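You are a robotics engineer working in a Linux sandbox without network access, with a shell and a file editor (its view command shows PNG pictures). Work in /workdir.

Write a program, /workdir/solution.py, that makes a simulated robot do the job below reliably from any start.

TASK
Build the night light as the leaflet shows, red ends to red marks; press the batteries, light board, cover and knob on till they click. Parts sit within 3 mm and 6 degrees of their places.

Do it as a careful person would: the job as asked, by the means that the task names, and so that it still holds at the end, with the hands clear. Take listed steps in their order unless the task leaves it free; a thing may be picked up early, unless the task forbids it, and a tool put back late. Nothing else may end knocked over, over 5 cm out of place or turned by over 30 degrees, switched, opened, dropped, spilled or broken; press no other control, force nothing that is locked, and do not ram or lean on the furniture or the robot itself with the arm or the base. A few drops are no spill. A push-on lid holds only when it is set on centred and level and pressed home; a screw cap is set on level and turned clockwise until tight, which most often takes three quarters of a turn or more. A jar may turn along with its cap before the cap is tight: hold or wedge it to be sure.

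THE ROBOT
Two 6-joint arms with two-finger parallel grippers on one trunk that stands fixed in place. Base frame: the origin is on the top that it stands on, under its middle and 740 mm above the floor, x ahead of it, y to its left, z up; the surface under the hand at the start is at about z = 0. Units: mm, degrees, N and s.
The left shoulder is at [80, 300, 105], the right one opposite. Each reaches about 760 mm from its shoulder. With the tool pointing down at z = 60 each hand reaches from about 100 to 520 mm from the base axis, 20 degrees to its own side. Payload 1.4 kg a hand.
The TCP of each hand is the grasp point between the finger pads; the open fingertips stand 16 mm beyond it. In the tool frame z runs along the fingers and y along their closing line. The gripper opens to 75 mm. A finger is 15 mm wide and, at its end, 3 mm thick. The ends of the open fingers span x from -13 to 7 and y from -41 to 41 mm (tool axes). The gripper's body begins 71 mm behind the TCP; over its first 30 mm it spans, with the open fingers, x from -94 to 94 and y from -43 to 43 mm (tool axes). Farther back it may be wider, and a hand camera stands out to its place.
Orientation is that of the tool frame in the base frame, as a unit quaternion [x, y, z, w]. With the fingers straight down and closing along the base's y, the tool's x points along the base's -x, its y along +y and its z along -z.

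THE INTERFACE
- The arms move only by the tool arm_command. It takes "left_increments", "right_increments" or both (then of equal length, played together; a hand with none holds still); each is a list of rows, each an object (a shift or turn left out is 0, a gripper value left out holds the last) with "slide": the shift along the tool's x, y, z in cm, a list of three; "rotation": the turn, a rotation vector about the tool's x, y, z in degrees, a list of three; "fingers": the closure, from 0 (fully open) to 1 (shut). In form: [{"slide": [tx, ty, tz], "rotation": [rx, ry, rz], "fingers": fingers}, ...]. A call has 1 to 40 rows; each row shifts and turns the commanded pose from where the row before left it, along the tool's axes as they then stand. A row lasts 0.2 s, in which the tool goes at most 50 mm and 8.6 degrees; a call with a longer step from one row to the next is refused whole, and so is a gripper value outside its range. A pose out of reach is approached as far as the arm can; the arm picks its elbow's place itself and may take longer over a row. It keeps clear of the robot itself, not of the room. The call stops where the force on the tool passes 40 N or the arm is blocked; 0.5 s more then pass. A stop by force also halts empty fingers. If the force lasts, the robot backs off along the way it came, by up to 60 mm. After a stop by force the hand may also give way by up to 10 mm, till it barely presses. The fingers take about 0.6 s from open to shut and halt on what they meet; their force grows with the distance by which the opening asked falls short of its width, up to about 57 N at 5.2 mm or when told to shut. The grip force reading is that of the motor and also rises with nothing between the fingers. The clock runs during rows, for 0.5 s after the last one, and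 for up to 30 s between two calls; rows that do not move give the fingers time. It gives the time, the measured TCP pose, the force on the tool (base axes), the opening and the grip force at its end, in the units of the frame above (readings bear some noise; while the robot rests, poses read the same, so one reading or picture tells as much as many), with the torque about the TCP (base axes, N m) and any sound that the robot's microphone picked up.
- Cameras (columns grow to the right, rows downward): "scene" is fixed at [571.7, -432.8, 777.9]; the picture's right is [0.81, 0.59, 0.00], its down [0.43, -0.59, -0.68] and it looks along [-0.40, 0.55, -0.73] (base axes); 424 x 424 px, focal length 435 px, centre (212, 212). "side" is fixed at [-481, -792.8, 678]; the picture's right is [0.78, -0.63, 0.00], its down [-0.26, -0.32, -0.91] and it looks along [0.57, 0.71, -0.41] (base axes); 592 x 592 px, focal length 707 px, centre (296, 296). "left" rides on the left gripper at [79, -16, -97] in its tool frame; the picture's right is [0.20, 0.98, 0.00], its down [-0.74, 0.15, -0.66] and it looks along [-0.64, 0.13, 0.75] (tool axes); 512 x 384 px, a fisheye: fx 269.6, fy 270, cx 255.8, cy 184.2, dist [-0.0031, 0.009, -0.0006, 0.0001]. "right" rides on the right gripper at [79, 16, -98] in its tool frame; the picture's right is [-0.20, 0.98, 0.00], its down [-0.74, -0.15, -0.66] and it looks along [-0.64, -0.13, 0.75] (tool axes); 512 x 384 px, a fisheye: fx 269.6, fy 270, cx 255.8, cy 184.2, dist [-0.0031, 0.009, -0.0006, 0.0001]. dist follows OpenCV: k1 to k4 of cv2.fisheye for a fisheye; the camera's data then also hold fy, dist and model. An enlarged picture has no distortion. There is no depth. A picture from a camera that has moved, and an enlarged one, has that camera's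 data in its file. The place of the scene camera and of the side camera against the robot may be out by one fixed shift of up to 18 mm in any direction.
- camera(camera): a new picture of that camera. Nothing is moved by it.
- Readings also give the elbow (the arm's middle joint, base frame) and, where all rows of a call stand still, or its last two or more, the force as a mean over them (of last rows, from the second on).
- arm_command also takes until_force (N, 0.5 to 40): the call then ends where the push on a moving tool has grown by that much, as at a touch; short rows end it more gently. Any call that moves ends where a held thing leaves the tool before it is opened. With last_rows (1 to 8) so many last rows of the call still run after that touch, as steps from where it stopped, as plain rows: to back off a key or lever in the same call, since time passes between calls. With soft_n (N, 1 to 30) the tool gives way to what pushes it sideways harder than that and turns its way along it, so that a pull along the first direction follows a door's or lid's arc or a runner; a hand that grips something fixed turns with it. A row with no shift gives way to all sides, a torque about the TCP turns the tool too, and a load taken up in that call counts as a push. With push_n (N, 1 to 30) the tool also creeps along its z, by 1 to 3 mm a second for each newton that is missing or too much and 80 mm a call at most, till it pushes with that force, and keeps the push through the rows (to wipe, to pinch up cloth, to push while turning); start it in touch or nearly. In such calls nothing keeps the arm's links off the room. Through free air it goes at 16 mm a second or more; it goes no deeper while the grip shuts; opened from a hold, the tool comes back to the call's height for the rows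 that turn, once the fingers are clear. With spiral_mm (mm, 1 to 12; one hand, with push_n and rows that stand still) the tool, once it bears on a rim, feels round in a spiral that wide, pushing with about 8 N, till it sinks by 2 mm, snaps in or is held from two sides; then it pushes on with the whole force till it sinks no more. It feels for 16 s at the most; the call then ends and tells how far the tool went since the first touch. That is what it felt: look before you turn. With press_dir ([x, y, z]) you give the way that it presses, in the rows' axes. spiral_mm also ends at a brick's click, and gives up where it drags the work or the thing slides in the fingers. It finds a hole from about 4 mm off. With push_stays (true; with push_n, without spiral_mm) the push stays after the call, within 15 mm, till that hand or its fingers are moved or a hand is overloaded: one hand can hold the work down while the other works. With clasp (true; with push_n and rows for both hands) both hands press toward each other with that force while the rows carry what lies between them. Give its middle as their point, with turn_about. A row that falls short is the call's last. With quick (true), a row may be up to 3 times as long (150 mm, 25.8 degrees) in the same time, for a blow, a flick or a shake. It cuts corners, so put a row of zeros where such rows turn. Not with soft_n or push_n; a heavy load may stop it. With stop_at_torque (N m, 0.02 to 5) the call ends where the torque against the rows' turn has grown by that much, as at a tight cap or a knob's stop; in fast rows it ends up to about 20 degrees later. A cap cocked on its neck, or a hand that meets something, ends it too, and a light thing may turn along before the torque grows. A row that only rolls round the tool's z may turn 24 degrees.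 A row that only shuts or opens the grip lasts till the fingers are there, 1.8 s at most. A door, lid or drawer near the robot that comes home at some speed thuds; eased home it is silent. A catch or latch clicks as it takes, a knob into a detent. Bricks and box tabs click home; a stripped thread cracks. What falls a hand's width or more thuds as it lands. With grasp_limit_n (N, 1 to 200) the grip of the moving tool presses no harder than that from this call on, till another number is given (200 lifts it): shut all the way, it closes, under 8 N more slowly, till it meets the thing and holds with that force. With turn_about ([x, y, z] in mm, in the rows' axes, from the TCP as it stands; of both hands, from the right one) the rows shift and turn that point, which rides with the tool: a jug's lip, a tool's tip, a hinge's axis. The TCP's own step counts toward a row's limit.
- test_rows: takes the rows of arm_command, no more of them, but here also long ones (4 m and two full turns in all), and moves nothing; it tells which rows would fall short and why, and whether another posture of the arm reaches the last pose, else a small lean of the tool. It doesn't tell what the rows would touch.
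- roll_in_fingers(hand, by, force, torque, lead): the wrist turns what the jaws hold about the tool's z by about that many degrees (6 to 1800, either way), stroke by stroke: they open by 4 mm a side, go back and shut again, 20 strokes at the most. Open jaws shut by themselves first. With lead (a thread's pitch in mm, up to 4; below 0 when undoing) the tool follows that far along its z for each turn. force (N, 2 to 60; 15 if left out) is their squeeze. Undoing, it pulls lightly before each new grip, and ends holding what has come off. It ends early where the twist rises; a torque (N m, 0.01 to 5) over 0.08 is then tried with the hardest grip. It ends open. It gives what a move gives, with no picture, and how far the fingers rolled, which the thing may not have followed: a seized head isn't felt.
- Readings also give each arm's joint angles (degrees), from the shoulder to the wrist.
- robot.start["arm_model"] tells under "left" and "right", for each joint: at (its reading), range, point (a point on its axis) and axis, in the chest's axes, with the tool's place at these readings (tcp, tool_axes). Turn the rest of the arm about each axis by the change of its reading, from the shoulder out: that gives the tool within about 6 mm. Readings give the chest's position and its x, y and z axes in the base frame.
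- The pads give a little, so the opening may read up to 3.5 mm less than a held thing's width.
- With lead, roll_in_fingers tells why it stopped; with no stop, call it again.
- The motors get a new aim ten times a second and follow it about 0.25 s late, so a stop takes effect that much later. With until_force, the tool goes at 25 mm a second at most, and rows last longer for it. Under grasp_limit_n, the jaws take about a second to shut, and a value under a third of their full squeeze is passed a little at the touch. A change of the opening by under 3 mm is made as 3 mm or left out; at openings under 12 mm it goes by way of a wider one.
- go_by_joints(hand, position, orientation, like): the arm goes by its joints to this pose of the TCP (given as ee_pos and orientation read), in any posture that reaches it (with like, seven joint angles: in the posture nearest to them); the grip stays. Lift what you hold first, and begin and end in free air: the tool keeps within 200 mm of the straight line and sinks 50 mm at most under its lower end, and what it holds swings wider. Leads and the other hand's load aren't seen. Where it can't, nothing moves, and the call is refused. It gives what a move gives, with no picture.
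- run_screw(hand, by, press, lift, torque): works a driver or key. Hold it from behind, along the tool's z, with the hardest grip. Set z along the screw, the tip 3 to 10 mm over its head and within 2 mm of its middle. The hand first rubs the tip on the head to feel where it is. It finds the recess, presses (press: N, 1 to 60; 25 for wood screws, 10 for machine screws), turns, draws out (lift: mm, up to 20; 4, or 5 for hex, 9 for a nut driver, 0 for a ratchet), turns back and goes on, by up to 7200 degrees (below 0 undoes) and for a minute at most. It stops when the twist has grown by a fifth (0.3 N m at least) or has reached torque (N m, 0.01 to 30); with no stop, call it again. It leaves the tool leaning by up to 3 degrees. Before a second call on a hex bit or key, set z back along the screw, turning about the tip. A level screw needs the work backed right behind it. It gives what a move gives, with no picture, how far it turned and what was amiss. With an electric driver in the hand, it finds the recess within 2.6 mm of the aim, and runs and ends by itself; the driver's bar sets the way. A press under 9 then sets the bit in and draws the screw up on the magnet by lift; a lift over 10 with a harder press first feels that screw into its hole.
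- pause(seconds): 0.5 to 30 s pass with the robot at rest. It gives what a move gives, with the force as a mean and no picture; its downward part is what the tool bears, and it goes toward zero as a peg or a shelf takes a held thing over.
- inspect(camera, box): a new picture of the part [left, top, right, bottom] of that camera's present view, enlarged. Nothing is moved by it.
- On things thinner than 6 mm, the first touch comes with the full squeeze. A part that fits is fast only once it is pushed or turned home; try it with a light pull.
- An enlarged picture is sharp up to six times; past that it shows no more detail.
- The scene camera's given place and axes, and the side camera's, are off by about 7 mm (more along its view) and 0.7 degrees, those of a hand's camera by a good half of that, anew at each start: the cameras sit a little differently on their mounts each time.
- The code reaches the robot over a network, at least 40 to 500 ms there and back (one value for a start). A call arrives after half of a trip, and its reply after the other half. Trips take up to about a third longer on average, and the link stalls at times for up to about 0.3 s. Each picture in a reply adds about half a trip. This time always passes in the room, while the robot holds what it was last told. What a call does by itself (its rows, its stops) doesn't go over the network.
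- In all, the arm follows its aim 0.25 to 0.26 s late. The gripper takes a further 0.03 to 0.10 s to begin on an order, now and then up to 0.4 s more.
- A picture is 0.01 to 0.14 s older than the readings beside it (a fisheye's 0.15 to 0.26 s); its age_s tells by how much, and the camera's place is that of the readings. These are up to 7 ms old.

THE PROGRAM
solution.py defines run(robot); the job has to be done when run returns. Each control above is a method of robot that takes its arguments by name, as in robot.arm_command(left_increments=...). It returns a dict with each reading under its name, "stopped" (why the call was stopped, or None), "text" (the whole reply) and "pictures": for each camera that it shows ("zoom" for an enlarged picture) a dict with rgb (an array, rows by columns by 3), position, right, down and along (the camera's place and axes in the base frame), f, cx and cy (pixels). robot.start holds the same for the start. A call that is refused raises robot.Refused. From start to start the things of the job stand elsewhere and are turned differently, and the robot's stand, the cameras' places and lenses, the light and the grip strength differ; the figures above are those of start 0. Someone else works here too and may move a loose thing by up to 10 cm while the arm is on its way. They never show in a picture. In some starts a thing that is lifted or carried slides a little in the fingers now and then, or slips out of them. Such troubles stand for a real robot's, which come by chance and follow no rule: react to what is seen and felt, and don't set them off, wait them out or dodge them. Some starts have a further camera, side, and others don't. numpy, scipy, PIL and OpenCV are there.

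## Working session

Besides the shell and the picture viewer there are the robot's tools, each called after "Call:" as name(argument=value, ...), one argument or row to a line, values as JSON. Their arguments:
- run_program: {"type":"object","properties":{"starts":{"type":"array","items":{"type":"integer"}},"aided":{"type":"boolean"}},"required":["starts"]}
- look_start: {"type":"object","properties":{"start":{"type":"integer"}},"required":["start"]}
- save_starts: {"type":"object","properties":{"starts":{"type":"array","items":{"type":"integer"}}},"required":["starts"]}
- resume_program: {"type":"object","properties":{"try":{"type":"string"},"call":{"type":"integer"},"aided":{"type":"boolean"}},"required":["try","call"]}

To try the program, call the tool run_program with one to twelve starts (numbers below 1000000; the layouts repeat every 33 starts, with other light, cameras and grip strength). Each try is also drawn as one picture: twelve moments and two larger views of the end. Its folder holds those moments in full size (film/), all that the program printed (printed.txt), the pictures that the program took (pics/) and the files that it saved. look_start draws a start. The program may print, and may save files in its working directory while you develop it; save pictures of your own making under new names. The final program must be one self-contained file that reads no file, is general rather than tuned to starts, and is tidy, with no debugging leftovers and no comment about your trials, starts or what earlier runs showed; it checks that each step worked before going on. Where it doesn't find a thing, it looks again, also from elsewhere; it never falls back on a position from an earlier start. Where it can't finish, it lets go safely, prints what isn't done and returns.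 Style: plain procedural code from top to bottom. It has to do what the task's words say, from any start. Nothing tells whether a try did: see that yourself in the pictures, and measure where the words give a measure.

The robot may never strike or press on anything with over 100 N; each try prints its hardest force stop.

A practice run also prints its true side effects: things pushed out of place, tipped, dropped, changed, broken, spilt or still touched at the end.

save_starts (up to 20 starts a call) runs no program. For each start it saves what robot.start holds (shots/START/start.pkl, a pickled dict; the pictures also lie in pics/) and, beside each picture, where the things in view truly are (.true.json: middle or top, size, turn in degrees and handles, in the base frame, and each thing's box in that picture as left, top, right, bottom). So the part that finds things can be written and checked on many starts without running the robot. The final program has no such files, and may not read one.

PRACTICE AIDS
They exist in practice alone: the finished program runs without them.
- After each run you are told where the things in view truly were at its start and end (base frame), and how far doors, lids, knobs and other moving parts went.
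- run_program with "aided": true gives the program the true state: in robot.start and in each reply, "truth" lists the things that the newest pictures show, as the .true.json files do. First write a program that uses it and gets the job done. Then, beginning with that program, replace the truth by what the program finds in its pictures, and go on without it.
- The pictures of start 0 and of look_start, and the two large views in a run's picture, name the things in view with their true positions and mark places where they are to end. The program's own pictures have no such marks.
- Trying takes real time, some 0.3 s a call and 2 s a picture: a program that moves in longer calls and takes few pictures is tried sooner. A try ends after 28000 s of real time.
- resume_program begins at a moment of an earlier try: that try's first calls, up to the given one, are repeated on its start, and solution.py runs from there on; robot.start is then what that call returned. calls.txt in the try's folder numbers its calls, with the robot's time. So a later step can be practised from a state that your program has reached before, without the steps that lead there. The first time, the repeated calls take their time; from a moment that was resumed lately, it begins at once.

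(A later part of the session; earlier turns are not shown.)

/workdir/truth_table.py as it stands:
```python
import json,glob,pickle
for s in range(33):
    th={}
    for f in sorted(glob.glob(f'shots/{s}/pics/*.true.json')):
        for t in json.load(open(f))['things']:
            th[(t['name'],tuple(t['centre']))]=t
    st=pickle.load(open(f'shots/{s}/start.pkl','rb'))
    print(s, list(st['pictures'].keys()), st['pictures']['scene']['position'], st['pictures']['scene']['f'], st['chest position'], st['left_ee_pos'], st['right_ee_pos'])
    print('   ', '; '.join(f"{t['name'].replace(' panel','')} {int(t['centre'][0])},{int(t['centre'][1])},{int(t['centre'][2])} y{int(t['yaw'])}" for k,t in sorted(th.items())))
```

```bash
cd /workdir; ls runs/003_start0 runs/003_start0/pics; cat runs/003_start0/calls.txt; cat > mont.py <<'E'
import cv2,numpy as np,sys
def mont(files,out,cols=3,size=None):
    ims=[cv2.imread(f) if isinstance(f,str) else f for f in files]
    if size: ims=[cv2.resize(i,(size,int(size*i.shape[0]/i.shape[1])),interpolation=cv2.INTER_CUBIC if size>i.shape[1] else cv2.INTER_AREA) for i in ims]
    h=max(i.shape[0] for i in ims);w=max(i.shape[1] for i in ims)
    rows=(len(ims)+cols-1)//cols
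    M=np.zeros((rows*h,cols*w,3),np.uint8)
    for k,i in enumerate(ims):
        M[k//cols*h:k//cols*h+i.shape[0],k%cols*w:k%cols*w+i.shape[1]]=i
        if isinstance(files[k],str): cv2.putText(M,files[k].split('/')[-1][:-4],(k%cols*w+3,k//cols*h+14),0,0.45,(0,255,255),1)
    cv2.imwrite(out,M)
if __name__=='__main__':
    mont(sys.argv[4:],sys.argv[1],int(sys.argv[2]),int(sys.argv[3]) or None)
E
python3 mont.py v/a.png 3 560 $(ls runs/003_start0/pics/*zoom*.png | sed -n '2,7p')
```

```text
runs/003_start0:
calls.txt
film
film.png
pics
printed.txt
solution.py

runs/003_start0/pics:
000_left.json
000_left.png
000_right.json
000_right.png
000_scene.json
000_scene.png
000_side.json
000_side.png
001_zoom.json
001_zoom.png
002_zoom.json
002_zoom.png
003_zoom.json
003_zoom.png
004_zoom.json
004_zoom.png
005_zoom.json
005_zoom.png
006_zoom.json
006_zoom.png
007_zoom.json
007_zoom.png
008_zoom.json
008_zoom.png
1 0.2 s inspect
2 0.6 s inspect
3 1.1 s inspect
4 1.5 s inspect
5 2.0 s inspect
6 2.4 s inspect
7 2.9 s inspect
8 3.4 s inspect
```

View /workdir/v/a.png

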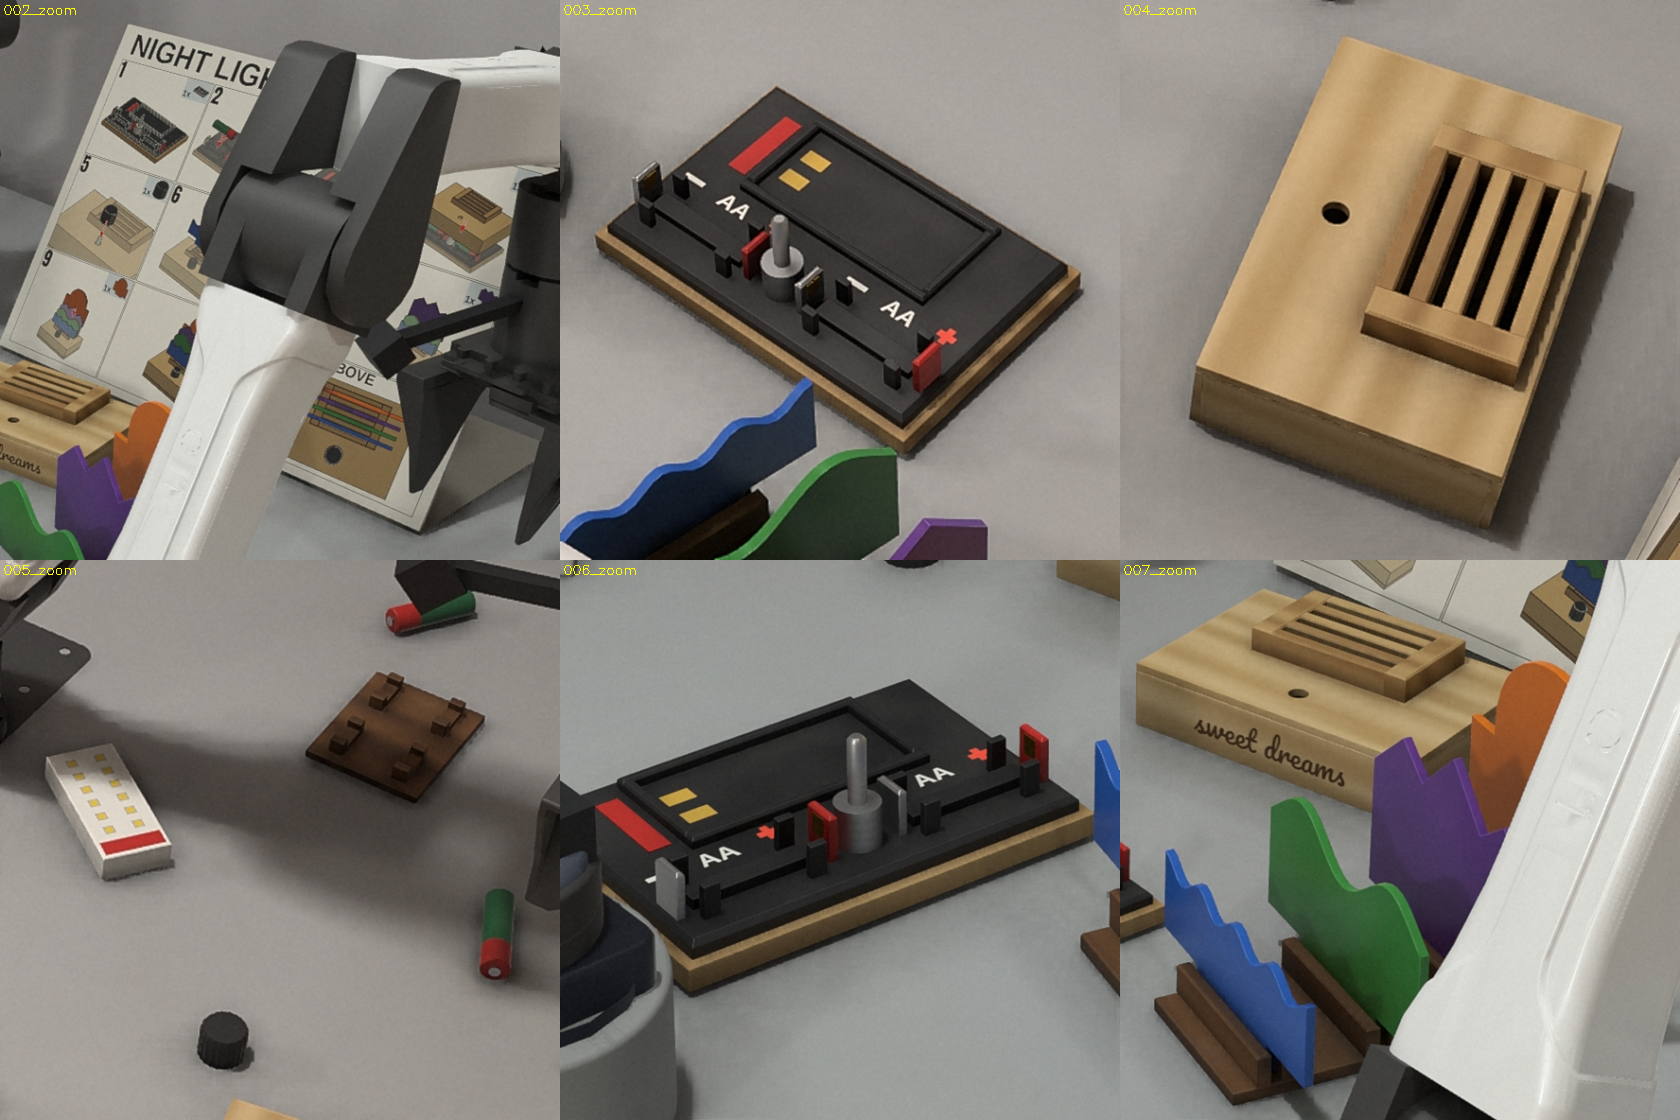

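```bash
cd /workdir; cat > solution.py <<'E'
import cv2, numpy as np
def run(robot):
    t=[x for x in robot.start['truth'] if x['name']=='leaflet'] if isinstance(robot.start['truth'],list) else None
    print(robot.start['truth'])
    for y in (10,80,150):
        for x in (220,290,354):
            robot.inspect(camera='scene',box=[x,y,x+70,y+70+20])
E
cat shots/4/pics/000_scene.true.json | python3 -c "
import json,sys
for t in json.load(sys.stdin)['things']: print(t)"
```

```text
{'name': 'lamp base', 'centre': [196.0, 72.0, 27.0], 'size': [150.0, 100.0, 53.0], 'yaw': 158.0, 'tilt': 0, 'foot_top_z': [0.0, 53.0], 'box': [154, 230, 248, 303]}
{'name': 'wave panel', 'centre': [184.0, -224.0, 31.0], 'size': [120.0, 4.0, 49.0], 'yaw': -64.0, 'tilt': 0, 'foot_top_z': [6.0, 55.0], 'box': [297, 341, 370, 365]}
{'name': 'hill panel', 'centre': [225.0, -203.0, 43.0], 'size': [120.0, 4.0, 73.0], 'yaw': -64.0, 'tilt': 0, 'foot_top_z': [6.0, 79.0], 'box': [300, 312, 377, 341]}
{'name': 'mountain panel', 'centre': [267.0, -183.0, 56.0], 'size': [120.0, 4.0, 100.0], 'yaw': -64.0, 'tilt': 0, 'foot_top_z': [6.0, 106.0], 'box': [303, 283, 380, 317]}
{'name': 'sun panel', 'centre': [307.0, -163.0, 70.0], 'size': [120.0, 4.0, 128.0], 'yaw': -64.0, 'tilt': 1, 'foot_top_z': [6.0, 134.0], 'box': [306, 252, 381, 294]}
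{'name': 'battery', 'centre': [502.0, 328.0, 7.0], 'size': [50.0, 14.0, 14.0], 'yaw': 163.0, 'tilt': 0, 'foot_top_z': [0.0, 14.0], 'box': [190, 117, 210, 131]}
{'name': 'battery', 'centre': [404.0, 334.0, 7.0], 'size': [50.0, 14.0, 14.0], 'yaw': 54.0, 'tilt': 0, 'foot_top_z': [0.0, 14.0], 'box': [165, 136, 176, 155]}
{'name': 'light board', 'centre': [379.0, 565.0, 8.0], 'size': [80.0, 36.0, 15.0], 'yaw': 49.0, 'tilt': 0, 'foot_top_z': [0.0, 15.0], 'box': [97, 114, 102, 123]}
{'name': 'slotted cover', 'centre': [275.0, 244.0, 22.0], 'size': [150.0, 100.0, 44.0], 'yaw': -175.0, 'tilt': 0, 'foot_top_z': [0.0, 44.0], 'box': [120, 159, 201, 234]}
{'name': 'dimmer knob', 'centre': [334.0, -6.0, 9.0], 'size': [22.0, 22.0, 17.0], 'yaw': 108.0, 'tilt': 0, 'foot_top_z': [0.0, 17.0], 'box': [270, 232, 281, 246]}
{'name': 'panel rack', 'centre': [246.0, -193.0, 10.0], 'size': [70.0, 174.0, 19.0], 'yaw': -64.0, 'tilt': 0, 'foot_top_z': [0.0, 19.0], 'box': [310, 287, 358, 377]}
{'name': 'battery rest', 'centre': [260.0, 430.0, 7.0], 'size': [64.0, 80.0, 13.0], 'yaw': 0.0, 'tilt': 0, 'foot_top_z': [0.0, 13.0], 'box': [88, 148, 119, 181]}
{'name': 'leaflet', 'centre': [573.0, 43.0, 133.0], 'size': [420.0, 193.0, 265.0], 'yaw': -96.0, 'tilt': 0, 'foot_top_z': [0.0, 265.0], 'box': [221, 9, 424, 239]}
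```

Call:
run_program(
  starts=[4],
  aided=true,
)

```text
start 4: the program ran to its end; ended at 2 s after 9 calls; force stops 0; side effects: none; picture: runs/004_start4/film.png
truly, at the start (base frame, mm): lamp base middle [196.0, 72.0, 27.0], turned 158.0 degrees; wave panel middle [184.0, -224.0, 31.0], turned -64.0 degrees; hill panel middle [225.0, -203.0, 43.0], turned -64.0 degrees; mountain panel middle [267.0, -183.0, 56.0], turned -64.0 degrees; sun panel middle [307.0, -163.0, 70.0], turned -64.0 degrees; battery middle [502.0, 328.0, 7.0], turned 163.0 degrees; battery middle [404.0, 334.0, 7.0], turned 54.0 degrees; light board middle [379.0, 565.0, 8.0], turned 49.0 degrees; slotted cover middle [275.0, 244.0, 22.0], turned -175.0 degrees; dimmer knob middle [334.0, -6.0, 9.0], turned 108.0 degrees; panel rack middle [246.0, -193.0, 10.0], turned -64.0 degrees; battery rest middle [260.0, 430.0, 7.0], turned 0.0 degrees; leaflet middle [573.0, 43.0, 133.0], turned -96.0 degrees
truly, at the end (base frame, mm): lamp base middle [196.0, 72.0, 27.0], turned 158.0 degrees; wave panel middle [184.0, -224.0, 31.0], turned -64.0 degrees; hill panel middle [225.0, -203.0, 43.0], turned -64.0 degrees; mountain panel middle [267.0, -183.0, 56.0], turned -64.0 degrees; sun panel middle [307.0, -163.0, 70.0], turned -64.0 degrees; battery middle [502.0, 328.0, 7.0], turned 163.0 degrees; battery middle [404.0, 334.0, 7.0], turned 54.0 degrees; light board middle [379.0, 565.0, 8.0], turned 49.0 degrees; slotted cover middle [275.0, 244.0, 22.0], turned -175.0 degrees; dimmer knob middle [334.0, -6.0, 9.0], turned 108.0 degrees; panel rack middle [246.0, -193.0, 10.0], turned -64.0 degrees; battery rest middle [260.0, 430.0, 7.0], turned 0.0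 degrees; leaflet middle [573.0, 43.0, 133.0], turned -96.0 degrees
[{'name': 'lamp base', 'centre': [196.0, 72.0, 27.0], 'size': [150.0, 100.0, 53.0], 'yaw': 158.0, 'tilt': 0, 'foot_top_z': [0.0, 53.0]}, {'name': 'wave panel', 'centre': [184.0, -224.0, 31.0], 'size': [120.0, 4.0, 49.0], 'yaw': -64.0, 'tilt': 0, 'foot_top_z': [6.0, 55.0]}, {'name': 'hill panel', 'centre': [225.0, -203.0, 43.0], 'size': [120.0, 4.0, 73.0], 'yaw': -64.0, 'tilt': 0, 'foot_top_z': [6.0, 79.0]}, {'name': 'mountain panel', 'centre': [267.0, -183.0, 56.0], 'size': [120.0, 4.0, 100.0], 'yaw': -64.0, 'tilt': 0, 'foot_top_z': [6.0, 106.0]}, {'name': 'sun panel', 'centre': [307.0, -163.0, 70.0], 'size': [120.0, 4.0, 128.0], 'yaw': -64.0, 'tilt': 1, 'foot_top_z': [6.0, 134.0]}, {'name': 'battery', 'centre': [502.0, 328.0, 7.0], 'size': [50.0, 14.0, 14.0], 'yaw': 163.0, 'tilt': 0, 'foot_top_z': [0.0, 14.0]}, {'name': 'battery', 'centre': [404.0, 334.0, 7.0], 'size': [50.0, 14.0, 14.0], 'yaw': 54.0, 'tilt': 0, 'foot_top_z': [0.0, 14.0]}, {'name': 'light board', 'centre': [379.0, 565.0, 8.0], 'size': [80.0, 36.0, 15.0], 'yaw': 49.0, 'tilt': 0, 'foot_top_z': [0.0, 15.0]}, {'name': 'slotted cover', 'centre': [275.0, 244.0, 22.0], 'size': [150.0, 100.0, 44.0], 'yaw': -175.0, 'tilt': 0, 'foot_top_z': [0.0, 44.0]}, {'name': 'dimmer knob', 'centre': [334.0, -6.0, 9.0], 'size': [22.0, 22.0, 17.0], 'yaw': 108.0, 'tilt': 0, 'foot_top_z': [0.0, 17.0]}, {'name': 'panel rack', 'centre': [246.0, -193.0, 10.0], 'size': [70.0, 174.0, 19.0], 'yaw': -64.0, 'tilt': 0, 'foot_top_z': [0.0, 19.0]}, {'name': 'battery rest', 'centre': [260.0, 430.0, 7.0], 'size': [64.0, 80.0, 13.0], 'yaw': 0.0, 'tilt': 0, 'foot_top_z': [0.0, 13.0]}, {'name': 'leaflet', 'centre': [573.0, 43.0, 133.0], 'size': [420.0, 193.0, 265.0], 'yaw': -96.0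, 'tilt': 0, 'foot_top_z': [0.0, 265.0]}]
```

```bash
cd /workdir; python3 mont.py v/a.png 3 560 $(ls runs/004_start4/pics/*zoom*.png)
```

```text
(no output)
```

View /workdir/v/a.png

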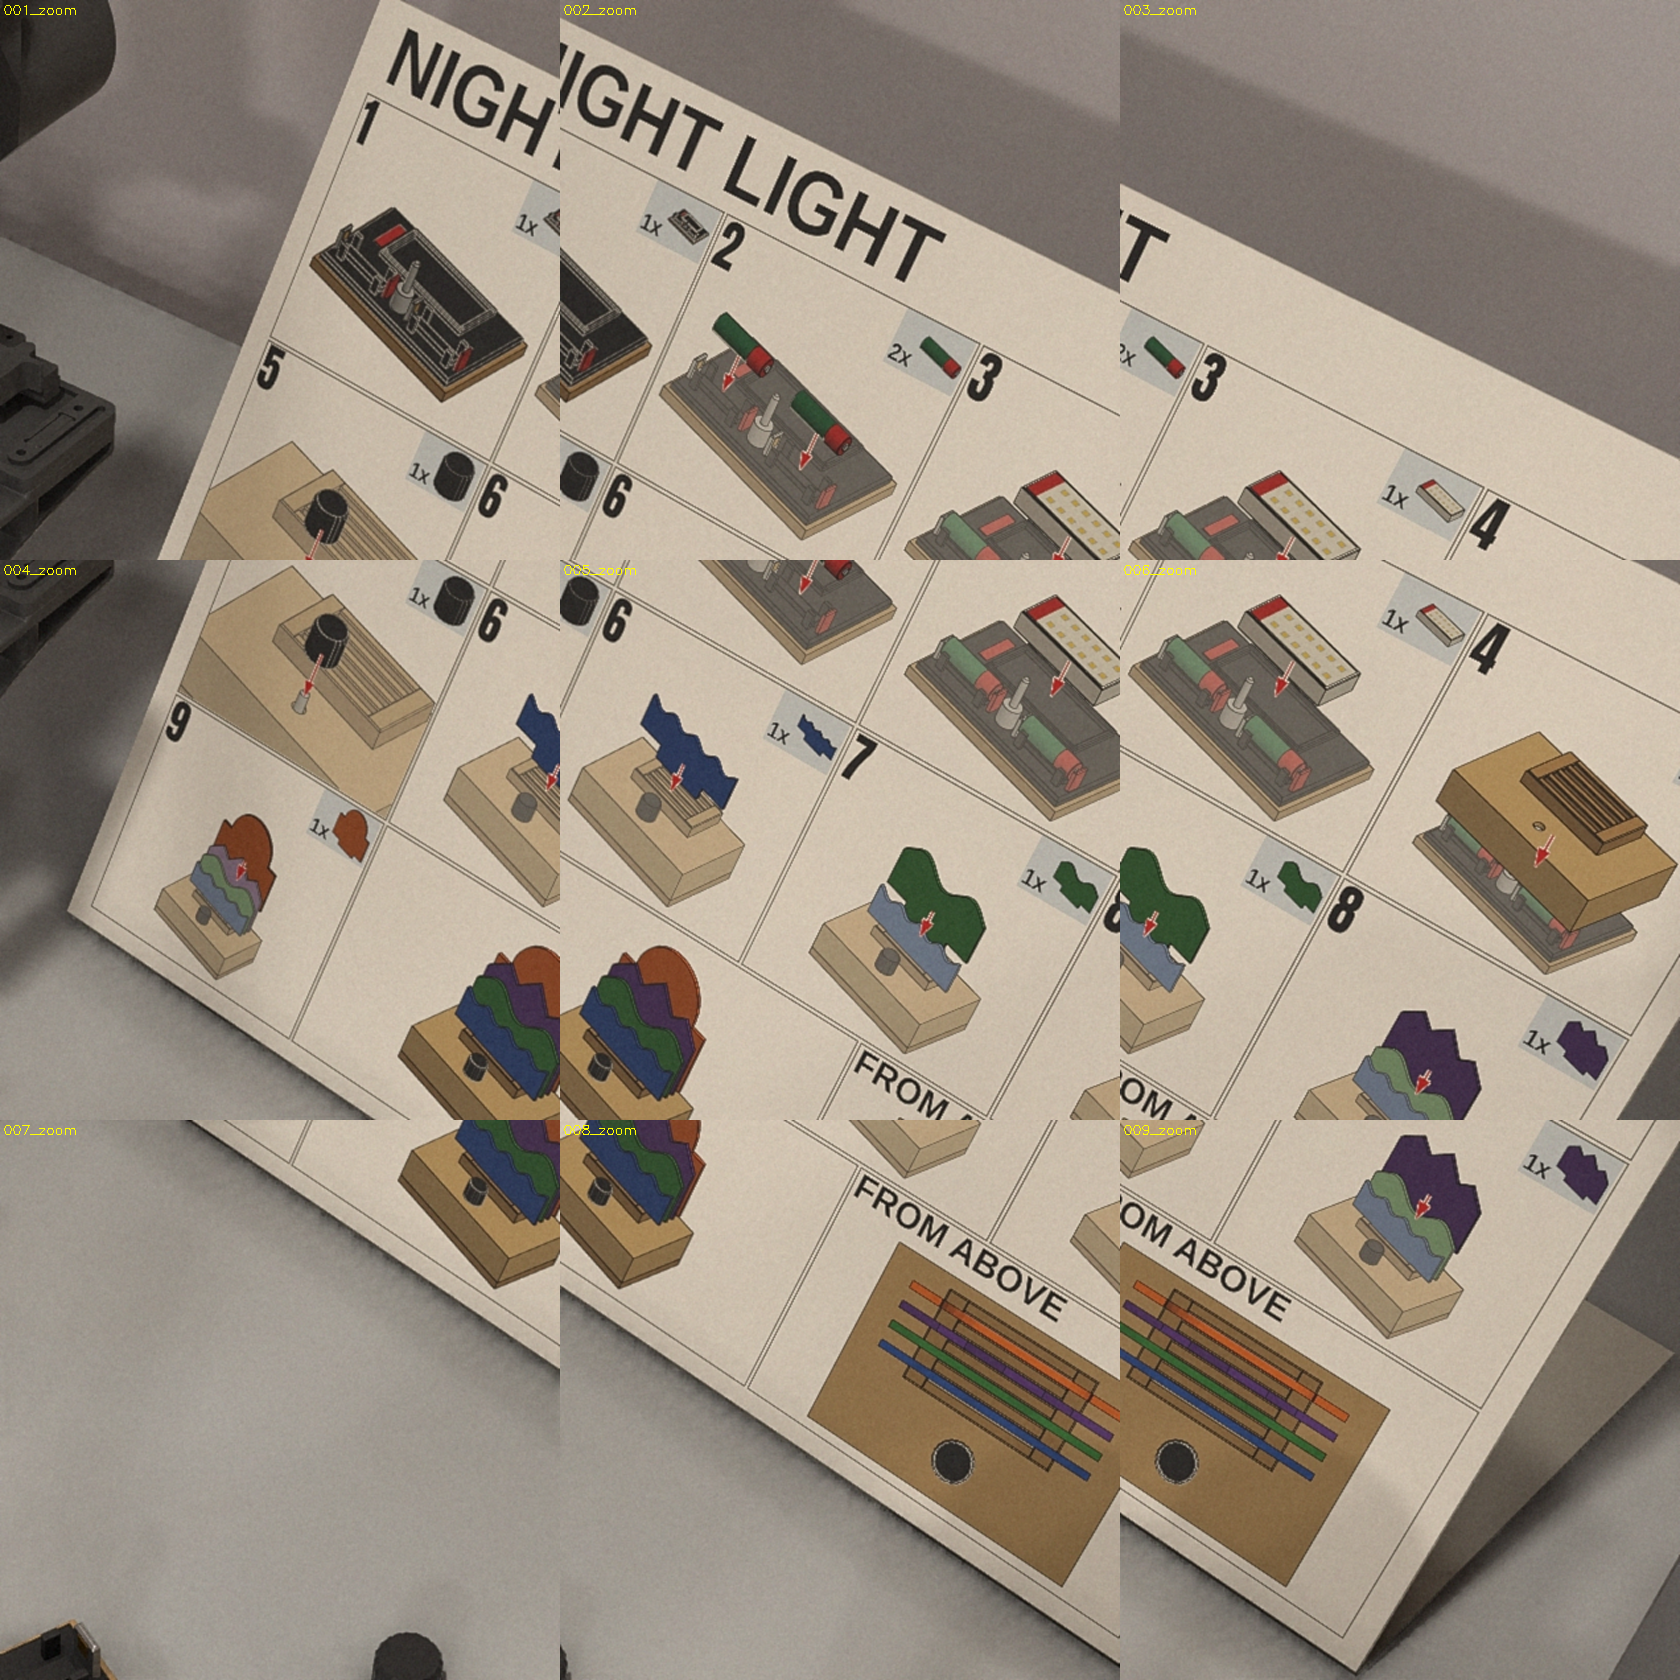

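```bash
cd /workdir; mkdir -p src
cat > src/kin.py <<'E'
import numpy as np
from scipy.spatial.transform import Rotation

SHOULDER_Y = {"left": 300.0, "right": -300.0}
MIRROR = {"left": -1.0, "right": 1.0}
UPPER, FORE, FORE_BEND, WRIST = 264.0, 252.25, np.radians(13.75), 74.0
WRIST_TO_TCP = np.array([44.0, 0.0, 166.3])


def rot(v):
    return Rotation.from_rotvec(np.asarray(v, float)).as_matrix()


def rotvec(R):
    return Rotation.from_matrix(R).as_rotvec()


def rx(a):
    c, s = np.cos(a), np.sin(a)
    return np.array([[1, 0, 0], [0, c, -s], [0, s, c]])


def ry(a):
    c, s = np.cos(a), np.sin(a)
    return np.array([[c, 0, s], [0, 1, 0], [-s, 0, c]])


def rz(a):
    c, s = np.cos(a), np.sin(a)
    return np.array([[c, -s, 0], [s, c, 0], [0, 0, 1]])


def pose(R=np.eye(3), p=(0, 0, 0)):
    T = np.eye(4)
    T[:3, :3], T[:3, 3] = R, p
    return T


def inv(T):
    return pose(T[:3, :3].T, -T[:3, :3].T @ T[:3, 3])


def apply(T, P):
    return np.asarray(P, float) @ T[:3, :3].T + T[:3, 3]


def joints_of(reply, hand):
    a = np.radians(reply[hand + "_joint angles"])
    m = MIRROR[hand]
    return np.array([m * a[0], a[1], a[3], a[4], m * (a[5] - np.pi / 2), m * a[6]])


def readings_of(q, hand):
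    d, m = np.degrees(q), MIRROR[hand]
    return [m * d[0], d[1], 0.0, d[2], d[3], 90 + m * d[4], m * d[5]]


def links(q, hand):
    """Shoulder, elbow, wrist pitch joint, wrist centre and the tool's pose."""
    A = rz(q[0])
    s = np.array([60.0, SHOULDER_Y[hand], 105.0]) + A @ [20.0, 0, 0]
    e = s + A @ ry(q[1]) @ [0, 0, UPPER]
    f = e + A @ ry(q[1] + q[2] - FORE_BEND) @ [0, 0, FORE]
    B = A @ ry(q[1] + q[2] + q[3])
    w = f + B @ [0, 0, WRIST]
    R = B @ rx(q[4]) @ rz(q[5])
    return s, e, f, w, pose(R, w + R @ WRIST_TO_TCP)


def limits(hand):
    turn = (-173, 148) if hand == "left" else (-148, 173)
    return np.radians([turn, (-88, 118), (2, 175), (-88, 88), (-88, 88), (-118, 118)])


def ik(T, hand):
    """Elbow-up joint angles for a tool pose, or None where the arm is too short."""
    R = T[:3, :3]
    w = T[:3, 3] - R @ WRIST_TO_TCP - [60.0, SHOULDER_Y[hand], 105.0]
    q1 = np.arctan2(w[1], w[0])
    M = rz(-q1) @ R
    q5 = -np.arcsin(np.clip(M[1, 2], -1, 1))
    pitch = np.arctan2(M[0, 2], M[2, 2])
    if pitch < -np.pi / 2 + 0.01:
        pitch += 2 * np.pi
    q6 = np.arctan2(M[1, 0], M[1, 1])
    r = np.hypot(w[0], w[1]) - 20.0 - WRIST * np.sin(pitch)
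    z = w[2] - WRIST * np.cos(pitch)
    c = (r * r + z * z - UPPER ** 2 - FORE ** 2) / (2 * UPPER * FORE)
    if abs(c) > 1:
        return None
    bend = np.arccos(c)
    q2 = np.arctan2(r, z) - np.arctan2(FORE * np.sin(bend), UPPER + FORE * np.cos(bend))
    q3 = bend + FORE_BEND
    return np.array([q1, q2, q3, pitch - q2 - q3, q5, q6])


def margin(T, hand):
    """Degrees by which a pose stays inside the joints' ranges (below 0: out of reach)."""
    q = ik(T, hand)
    if q is None:
        return -90.0
    lim = limits(hand)
    m = np.minimum(q - lim[:, 0], lim[:, 1] - q)
    m[2] = min(m[2], (q[2] - FORE_BEND - np.radians(12)) / 2)
    return float(np.degrees(m.min()))


def read_pose(reply, hand):
    return pose(Rotation.from_quat(reply[hand + "_orientation"]).as_matrix(), reply[hand + "_ee_pos"])
E
python3 - <<'E'
import sys,pickle; sys.path.insert(0,'src')
from kin import *
np.set_printoptions(precision=2,suppress=True)
for s in [0,3,5,8,12,18,28]:
    st=pickle.load(open(f'shots/{s}/start.pkl','rb'))
    for h in ('left','right'):
        q=joints_of(st,h);T=read_pose(st,h);F=links(q,h)[-1]
        print(s,h,np.degrees(q),(F[:3,3]-T[:3,3]),np.degrees(rotvec(F[:3,:3].T@T[:3,:3])),np.degrees(ik(T,h)-q), st[h+'_orientation'])
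E
```

```text
0 left [-0.3 25.6 76.1 79.3  0.4 -0.4] [ 0.16  0.16 -0.18] [-0.05  0.03 -0.01] [-0.04 -0.01 -0.02  0.06 -0.05 -0.06] [-0.001, 1.0, -0.003, -0.009]
0 right [ 0.4 26.5 73.5 81.6 -0.4 -0.3] [ 0.1  -0.   -0.21] [-0.06  0.    0.01] [-0.03 -0.02 -0.02  0.04 -0.06 -0.02] [-0.006, 1.0, 0.004, -0.014]
3 left [-0.4 25.8 73.2 82.3  0.3 -0.5] [-0.07 -0.41  0.34] [-0.06  0.07 -0.01] [ 0.04  0.09 -0.03  0.02 -0.06  0.02] [-0.001, 1.0, -0.002, -0.012]
3 right [-15.3   4.3 100.3  76.3  -0.3 -15.8] [ 0.06  0.2  -0.25] [0.07 0.02 0.04] [-0.   -0.   -0.05  0.05  0.07  0.04] [-0.004, 1.0, 0.004, -0.007]
5 left [61.6 21.5 81.7 75.8 -0.9 61.5] [0.1  0.13 0.05] [ 0.05  0.14 -0.12] [-0.04  0.09 -0.09  0.11 -0.1  -0.16] [-0.002, 1.0, 0.011, -0.004]
5 right [ 0.4 26.5 73.1 82.6 -0.4  0.4] [-0.32 -0.08  0.09] [-0.07 -0.03 -0.12] [-0.    0.05 -0.06 -0.02 -0.07 -0.13] [-0.001, 1.0, 0.004, -0.019]
8 left [ 15.3   3.6 100.4  76.2   0.4  15.4] [-0.11  0.05 -0.45] [-0.09  0.03  0.02] [-0.07  0.02 -0.12  0.1  -0.1  -0.06] [0.001, 1.0, -0.003, -0.001]
8 right [ 0.4 26.7 73.3 81.8 -0.2  0.4] [ 0.09 -0.35 -0.55] [-0.04  0.03 -0.  ] [ 0.03  0.02 -0.15  0.16 -0.04  0.03] [0.0, 1.0, 0.002, -0.016]
12 left [-0.4 25.6 76.8 78.   0.3 -0.4] [-0.04  0.04 -0.06] [0.05 0.06 0.  ] [ 0.01  0.07 -0.1   0.09  0.05  0.01] [0.0, 1.0, -0.003, -0.004]
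12 right [-62.2  21.3  80.8  77.1   0.2 -62. ] [-0.2   0.15 -0.2 ] [ 0.12 -0.03  0.03] [ 0.03 -0.06  0.03 -0.09  0.03  0.05] [0.002, 1.0, -0.008, 0.002]
18 left [ 48.    4.  103.5  72.1  -0.1  47.8] [-0.06 -0.11 -0.28] [ 0.02 -0.04 -0.03] [ 0.03  0.02 -0.09  0.06  0.04  0.  ] [-0.002, 1.0, 0.003, 0.002]
18 right [ 0.4 26.6 73.3 81.8 -0.4  0.4] [-0.44  0.53 -0.19] [ 0.04  0.02 -0.01] [-0.06  0.13 -0.23  0.12  0.05 -0.06] [0.0, 1.0, 0.003, -0.015]
28 left [-12.   26.   69.7  86.3   0.1 -11.9] [-0.07 -0.12 -0.33] [-0.03 -0.03 -0.1 ] [ 0.02 -0.01 -0.07  0.06 -0.03 -0.08] [0.0, 1.0, 0.003, -0.017]
28 right [ 0.4 26.7 73.3 82.  -0.3  0.4] [-0.04  0.14 -0.17] [ 0.06 -0.05 -0.  ] [ 0.   -0.04  0.01 -0.02  0.06  0.  ] [0.0, 1.0, 0.002, -0.017]
```

```bash
cd /workdir; cat > src/devlog.py <<'E'
import pickle, time
class Logged:
    def __init__(self, robot):
        self.r = robot; self.log = []; self.start = robot.start; self.Refused = robot.Refused; self.npic = 0
        self.log.append(('start', {}, self.strip(robot.start), 0))
    def strip(self, r):
        d = {k: v for k, v in r.items() if k != 'pictures'}
        d['pictures'] = {k: {a: b for a, b in p.items() if a != 'rgb'} for k, p in r.get('pictures', {}).items()}
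        return d
    def __getattr__(self, name):
        f = getattr(self.r, name)
        def call(**kw):
            t = time.time()
            r = f(**kw)
            self.log.append((name, kw, self.strip(r), time.time() - t))
            return r
        return call
    def note(self, tag, **kw):
        self.log.append(('note', dict(kw, tag=tag), {}, 0))
    def save(self):
        pickle.dump(self.log, open('log.pkl', 'wb'))
def run(robot):
    import traceback
    r = Logged(robot)
    try:
        main(r)
    except Exception:
        traceback.print_exc(file=__import__('sys').stdout)
    finally:
        r.save()
E
cat > src/exp_common.py <<'E'
np.set_printoptions(precision=2, suppress=True, linewidth=200)
DOWN = np.diag([-1.0, 1.0, -1.0])
def rows_between(A, B, step=25.0, turn=6.0, fingers=None):
    d = B[:3, 3] - A[:3, 3]; w = rotvec(A[:3, :3].T @ B[:3, :3])
    n = max(1, int(np.ceil(max(np.linalg.norm(d) / step, np.degrees(np.linalg.norm(w)) / turn))))
    rows = []
    for k in range(n):
        R = A[:3, :3] @ rot(w * k / n)
        r = {"slide": (R.T @ d / n / 10).tolist(), "rotation": np.degrees(w / n).tolist()}
        if fingers is not None: r["fingers"] = fingers
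        rows.append(r)
    return rows
def err(A, B):
    return np.r_[A[:3, 3] - B[:3, 3], np.degrees(rotvec(A[:3, :3] @ B[:3, :3].T))]
E
cat > src/exp1.py <<'E'
def main(robot):
    h = 'left'
    cmd = read_pose(robot.start, h)
    def go(T, **kw):
        nonlocal cmd
        rows = rows_between(cmd, T)
        r = robot.arm_command(**{h + '_increments': rows}, **kw)
        cmd = T
        print(len(rows), 't', r['time_s'], 'err', err(read_pose(r, h), T), 'F', r[h + '_force'], r['stopped'], list(r['pictures']), 'margin', round(margin(T,h)))
        return r
    r = go(pose(DOWN, [350, 200, 120])); print(r['text'])
    for k in range(2):
        r = robot.pause(seconds=0.5); print('pause', err(read_pose(r, h), cmd))
    r = robot.arm_command(left_increments=[{}]); print('still', err(read_pose(r, h), cmd))
    r = robot.arm_command(left_increments=[{}]); print('still', err(read_pose(r, h), cmd))
    for d in [(1,0,0)]*4+[(-1,0,0)]*6+[(0,1,0)]*4+[(0,-1,0)]*6+[(0,0,1)]*4+[(0,0,-1)]*6:
        print(d, end=' '); go(pose(cmd[:3, :3], cmd[:3, 3] + 1.5*np.array(d)))
    r = robot.test_rows(left_increments=[{"slide": [-30, 0, 0]}]); print(r['text'], r.keys())
    r = robot.go_by_joints(hand=h, position=[250, 100, 110], orientation=[0,1,0,0]); print(r['text'])
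    cmd = pose(DOWN, [250, 100, 110]); print(err(read_pose(r, h), cmd))
    r = robot.arm_command(left_increments=[{}]); print('still', err(read_pose(r, h), cmd))
    r = robot.camera(camera='left'); print(r['text'], r.keys())
    r = robot.inspect(camera='left', box=[128, 64, 384, 320]); print(r['text'], r.keys(), {k: v for k, v in r['pictures']['zoom'].items() if k != 'rgb'})
    r = robot.inspect(camera='left', box=[200, 20, 400, 120]); print(r['text'], r.keys(), {k: v for k, v in r['pictures']['zoom'].items() if k != 'rgb'})
E
cat src/kin.py src/exp_common.py src/exp1.py src/devlog.py > solution.py
```

```text
(no output)
```

Call:
run_program(
  starts=[4],
  aided=true,
)

```text
start 4: the program ran to its end; ended at 34 s after 41 calls; force stops 0; side effects: none; picture: runs/005_start4/film.png
truly, at the start (base frame, mm): lamp base middle [196.0, 72.0, 27.0], turned 158.0 degrees; wave panel middle [184.0, -224.0, 31.0], turned -64.0 degrees; hill panel middle [225.0, -203.0, 43.0], turned -64.0 degrees; mountain panel middle [267.0, -183.0, 56.0], turned -64.0 degrees; sun panel middle [307.0, -163.0, 70.0], turned -64.0 degrees; battery middle [502.0, 328.0, 7.0], turned 163.0 degrees; battery middle [404.0, 334.0, 7.0], turned 54.0 degrees; light board middle [379.0, 565.0, 8.0], turned 49.0 degrees; slotted cover middle [275.0, 244.0, 22.0], turned -175.0 degrees; dimmer knob middle [334.0, -6.0, 9.0], turned 108.0 degrees; panel rack middle [246.0, -193.0, 10.0], turned -64.0 degrees; battery rest middle [260.0, 430.0, 7.0], turned 0.0 degrees; leaflet middle [573.0, 43.0, 133.0], turned -96.0 degrees
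truly, at the end (base frame, mm): lamp base middle [196.0, 72.0, 27.0], turned 158.0 degrees; wave panel middle [184.0, -224.0, 31.0], turned -64.0 degrees; hill panel middle [225.0, -203.0, 43.0], turned -64.0 degrees; mountain panel middle [267.0, -183.0, 56.0], turned -64.0 degrees; sun panel middle [307.0, -163.0, 70.0], turned -64.0 degrees; battery middle [502.0, 328.0, 7.0], turned 163.0 degrees; battery middle [404.0, 334.0, 7.0], turned 54.0 degrees; light board middle [379.0, 565.0, 8.0], turned 49.0 degrees; slotted cover middle [275.0, 244.0, 22.0], turned -175.0 degrees; dimmer knob middle [334.0, -6.0, 9.0], turned 108.0 degrees; panel rack middle [246.0, -193.0, 10.0], turned -64.0 degrees; leaflet middle [573.0, 43.0, 133.0], turned -96.0 degrees; battery rest middle [260.0, 430.0, 7.0], turned 0.0 degrees
margin 10
(0, 0, 1) 1 t 26.0 err [ 0.4  -0.3  -0.9  -0.23  0.    0.  ] F [-3.2, 1.3, -1.6] None [] margin 10
(0, 0, -1) 1 t 26.8 err [ 0.6  -1.    0.6  -0.23 -0.11 -0.11] F [0.1, 0.3, 0.8] None [] margin 10
(0, 0, -1) 1 t 27.6 err [ 0.2  -0.8   0.8  -0.23  0.   -0.11] F [0.9, 0.3, 1.0] None [] margin 11
(0, 0, -1) 1 t 28.5 err [ 0.1  -1.1   1.1  -0.23  0.11 -0.11] F [-0.1, 0.0, 0.6] None [] margin 11
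(0, 0, -1) 1 t 29.3 err [ 0.1  -0.6   0.3  -0.23  0.11 -0.11] F [1.2, -0.1, 0.2] None [] margin 11
(0, 0, -1) 1 t 30.2 err [-0.3  -0.8   0.3  -0.23  0.11 -0.11] F [0.9, -0.4, 0.1] None [] margin 12
(0, 0, -1) 1 t 31.0 err [ 0.2  -0.5   0.5  -0.23  0.    0.  ] F [0.8, -0.7, 0.2] None [] margin 12
left hand would fall short: row 1 (row 1: joint 4 at its end (1 is at the shoulder); short by 200.0 mm and 0.0 degrees; no clear posture reaches the last pose from here) dict_keys(['stopped', 'text', 'left hand would fall short', 'truth', 'pictures'])
time_s: 32.3
left_ee_pos: [250.7, 98.1, 109.5]
left_orientation: [0.001, 1.0, -0.003, -0.003]
left_force: [2.2, -1.3, 1.5]
left_torque: [-0.02, 0.09, -0.03]
left_opening: 74.9
left_gripper_force: 0.1
left_joint angles: [40.5, 8.3, 0.0, 99.2, 72.5, 89.6, 40.4]
left_elbow: [104.3, 262.1, 366.1]
right_ee_pos: [394.4, -296.6, 124.5]
right_orientation: [0.001, 1.0, 0.003, -0.021]
right_force: [-0.1, 0.4, -0.1]
right_torque: [-0.03, 0.03, -0.05]
right_opening: 74.9
right_gripper_force: 0.1
right_joint angles: [0.3, 26.3, 0.0, 72.6, 83.4, 89.7, 0.4]
right_elbow: [197.1, -298.9, 342.2]
chest position: [0.0, -0.1, 105.0]
chest axes: [[1.0, 0.0, 0.0], [0.0, 1.0, 0.0], [0.0, 0.0, 1.0]]
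[ 0.7  -1.9  -0.5  -0.34  0.34 -0.11]
still [-0.6  -1.   -0.7  -0.23  0.34 -0.23]
taken dict_keys(['stopped', 'text', 'taken', 'truth', 'pictures'])
1.67 times; it has an f, cx and cy of its own dict_keys(['stopped', 'text', '1.67 times; it has an f, cx and cy of its own', 'truth', 'pictures']) {'position': array([172.5,  83. , 207.5]), 'right': array([-0.2 ,  0.98, -0.  ]), 'down': array([0.74, 0.15, 0.65]), 'along': array([ 0.64,  0.13, -0.76]), 'f': 450.7, 'cx': 255.3, 'cy': 237.6, 'age_s': 0.172}
2.04 times; it has an f, cx and cy of its own dict_keys(['stopped', 'text', '2.04 times; it has an f, cx and cy of its own', 'truth', 'pictures']) {'position': array([172.5,  83. , 207.5]), 'right': array([-0.2 ,  0.98, -0.  ]), 'down': array([0.74, 0.15, 0.65]), 'along': array([ 0.64,  0.13, -0.76]), 'f': 549.1, 'cx': 132.0, 'cy': 538.9, 'age_s': 0.181}
```

```bash
cd /workdir; d=$(ls -d runs/* | tail -1); ls $d $d/pics | head -40; python3 -c "
import pickle
for l in pickle.load(open('$d/log.pkl','rb')): print(l[0],round(l[3],2),end='; ')"
```

```text
runs/005_start4:
calls.txt
film
film.png
log.pkl
pics
printed.txt
solution.py

runs/005_start4/pics:
000_left.json
000_left.png
000_right.json
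000_right.png
000_scene.json
000_scene.png
000_side.json
000_side.png
045_left.json
045_left.png
046_zoom.json
046_zoom.png
047_zoom.json
047_zoom.png
start 0; arm_command 0.76; pause 0.5; pause 0.49; arm_command 0.41; arm_command 0.4; arm_command 0.49; arm_command 0.39; arm_command 0.38; arm_command 0.4; arm_command 0.39; arm_command 0.4; arm_command 0.5; arm_command 0.39; arm_command 0.39; arm_command 0.39; arm_command 0.4; arm_command 0.39; arm_command 0.48; arm_command 0.38; arm_command 0.37; arm_command 0.37; arm_command 0.38; arm_command 0.38; arm_command 0.48; arm_command 0.36; arm_command 0.36; arm_command 0.36; arm_command 0.36; arm_command 0.44; arm_command 0.46; arm_command 0.35; arm_command 0.36; arm_command 0.36; arm_command 0.36; arm_command 0.4; test_rows 0.2; go_by_joints 0.54; arm_command 0.38; camera 0.65; inspect 0.52; inspect 0.54; 
```

```bash
cd /workdir; grep -v -E '^(right|chest)' runs/005_start4/printed.txt | head -52; python3 mont.py v/a.png 3 0 runs/005_start4/pics/04*.png
```

```text
5 t 1.6 err [ 0.6   0.7  -0.9  -0.34  0.69 -0.23] F [3.6, -1.1, 0.7] None [] margin 11
time_s: 1.6
left_ee_pos: [350.6, 200.7, 119.1]
left_orientation: [0.002, 1.0, -0.003, -0.006]
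left_force: [3.6, -1.1, 0.7]
left_torque: [-0.03, -0.03, -0.04]
left_opening: 74.9
left_gripper_force: 0.0
left_joint angles: [16.3, 17.5, 0.0, 85.8, 77.3, 89.5, 16.2]
left_elbow: [155.1, 271.9, 357.0]
left joints allow a turn about the tool's z of: [140.0, -100.0]
pause [ 0.8   0.8  -1.2  -0.34  0.8  -0.23]
pause [ 0.8   0.8  -1.2  -0.34  0.8  -0.23]
still [ 0.8   0.8  -1.2  -0.34  0.8  -0.23]
still [ 0.8   0.8  -1.2  -0.34  0.8  -0.23]
(1, 0, 0) 1 t 6.4 err [-0.6   0.8  -1.4  -0.34  0.8  -0.23] F [-0.8, 1.1, -0.9] None [] margin 11
(1, 0, 0) 1 t 7.2 err [-1.2   0.9  -0.5  -0.34  0.57 -0.11] F [-2.7, 0.2, -1.2] None [] margin 11
(1, 0, 0) 1 t 8.1 err [-1.5   0.3  -0.2  -0.23  0.34 -0.23] F [2.9, -0.9, 1.0] None [] margin 11
(1, 0, 0) 1 t 8.9 err [-1.4   0.1   0.3  -0.34  0.23 -0.11] F [-1.1, 0.0, -0.9] None [] margin 11
(-1, 0, 0) 1 t 9.8 err [ 0.    0.1   0.2  -0.34  0.23 -0.11] F [1.0, -0.3, 1.0] None [] margin 11
(-1, 0, 0) 1 t 10.6 err [-0.4  -0.2  -1.4  -0.23  0.57 -0.11] F [3.1, 0.2, 0.4] None [] margin 11
(-1, 0, 0) 1 t 11.5 err [-0.2   0.6  -1.4  -0.23  0.57 -0.23] F [1.6, 0.5, -0.4] None [] margin 11
(-1, 0, 0) 1 t 12.3 err [-0.6  -0.7  -1.1  -0.23  0.57 -0.23] F [0.8, -0.2, 1.4] None [] margin 11
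(-1, 0, 0) 1 t 13.1 err [-0.6  -0.5  -1.1  -0.23  0.57 -0.23] F [0.5, -0.6, 0.3] None [] margin 11
(-1, 0, 0) 1 t 14.0 err [-0.8   0.3  -0.6  -0.23  0.69 -0.23] F [0.6, -0.3, -0.5] None [] margin 11
(0, 1, 0) 1 t 14.8 err [-1.1  -0.2  -0.6  -0.23  0.57 -0.11] F [3.2, -1.2, 1.7] None [] margin 11
(0, 1, 0) 1 t 15.7 err [-1.2  -1.2  -0.7  -0.23  0.69  0.  ] F [2.1, -0.1, 0.7] None [] margin 11
(0, 1, 0) 1 t 16.5 err [-0.8  -2.1  -0.8  -0.23  0.69  0.  ] F [0.8, -1.7, 0.2] None [] margin 11
(0, 1, 0) 1 t 17.4 err [-0.4  -1.6  -1.9  -0.23  0.69  0.11] F [1.7, -1.2, 0.4] None [] margin 11
(0, -1, 0) 1 t 18.2 err [-0.5  -0.4  -1.9  -0.23  0.69  0.11] F [0.7, -0.2, 0.0] None [] margin 11
(0, -1, 0) 1 t 19.1 err [-0.8   0.1  -1.9  -0.23  0.69 -0.11] F [0.6, -0.2, 0.0] None [] margin 11
(0, -1, 0) 1 t 19.9 err [-1.    0.8  -2.   -0.11  0.8  -0.11] F [-3.4, 0.8, -1.3] None [] margin 11
(0, -1, 0) 1 t 20.7 err [-1.4   0.3  -1.3  -0.23  0.57 -0.23] F [2.5, -0.1, 0.2] None [] margin 11
(0, -1, 0) 1 t 21.6 err [-1.2  -0.3  -1.   -0.23  0.46 -0.23] F [-1.8, 1.8, -0.5] None [] margin 11
(0, -1, 0) 1 t 22.4 err [-1.4   0.4  -0.9  -0.23  0.46 -0.23] F [-0.8, 0.0, 0.7] None [] margin 11
(0, 0, 1) 1 t 23.3 err [ 0.1  -0.6  -0.3  -0.23  0.   -0.11] F [3.1, -1.3, 1.4] None [] margin 11
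(0, 0, 1) 1 t 24.1 err [-0.4  -0.9  -0.6  -0.23  0.11 -0.11] F [-0.2, -0.1, -0.9] None [] margin 11
(0, 0, 1) 1 t 24.9 err [ 0.2  -0.8  -0.6  -0.23  0.   -0.11] F [-0.7, 0.6, -1.0] None [] margin 10
(0, 0, 1) 1 t 26.0 err [ 0.4  -0.3  -0.9  -0.23  0.    0.  ] F [-3.2, 1.3, -1.6] None [] margin 10
(0, 0, -1) 1 t 26.8 err [ 0.6  -1.    0.6  -0.23 -0.11 -0.11] F [0.1, 0.3, 0.8] None [] margin 10
(0, 0, -1) 1 t 27.6 err [ 0.2  -0.8   0.8  -0.23  0.   -0.11] F [0.9, 0.3, 1.0] None [] margin 11
(0, 0, -1) 1 t 28.5 err [ 0.1  -1.1   1.1  -0.23  0.11 -0.11] F [-0.1, 0.0, 0.6] None [] margin 11
(0, 0, -1) 1 t 29.3 err [ 0.1  -0.6   0.3  -0.23  0.11 -0.11] F [1.2, -0.1, 0.2] None [] margin 11
(0, 0, -1) 1 t 30.2 err [-0.3  -0.8   0.3  -0.23  0.11 -0.11] F [0.9, -0.4, 0.1] None [] margin 12
(0, 0, -1) 1 t 31.0 err [ 0.2  -0.5   0.5  -0.23  0.    0.  ] F [0.8, -0.7, 0.2] None [] margin 12
left hand would fall short: row 1 (row 1: joint 4 at its end (1 is at the shoulder); short by 200.0 mm and 0.0 degrees; no clear posture reaches the last pose from here) dict_keys(['stopped', 'text', 'left hand would fall short', 'truth', 'pictures'])
time_s: 32.3
left_ee_pos: [250.7, 98.1, 109.5]
left_orientation: [0.001, 1.0, -0.003, -0.003]
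left_force: [2.2, -1.3, 1.5]
left_torque: [-0.02, 0.09, -0.03]
left_opening: 74.9
```

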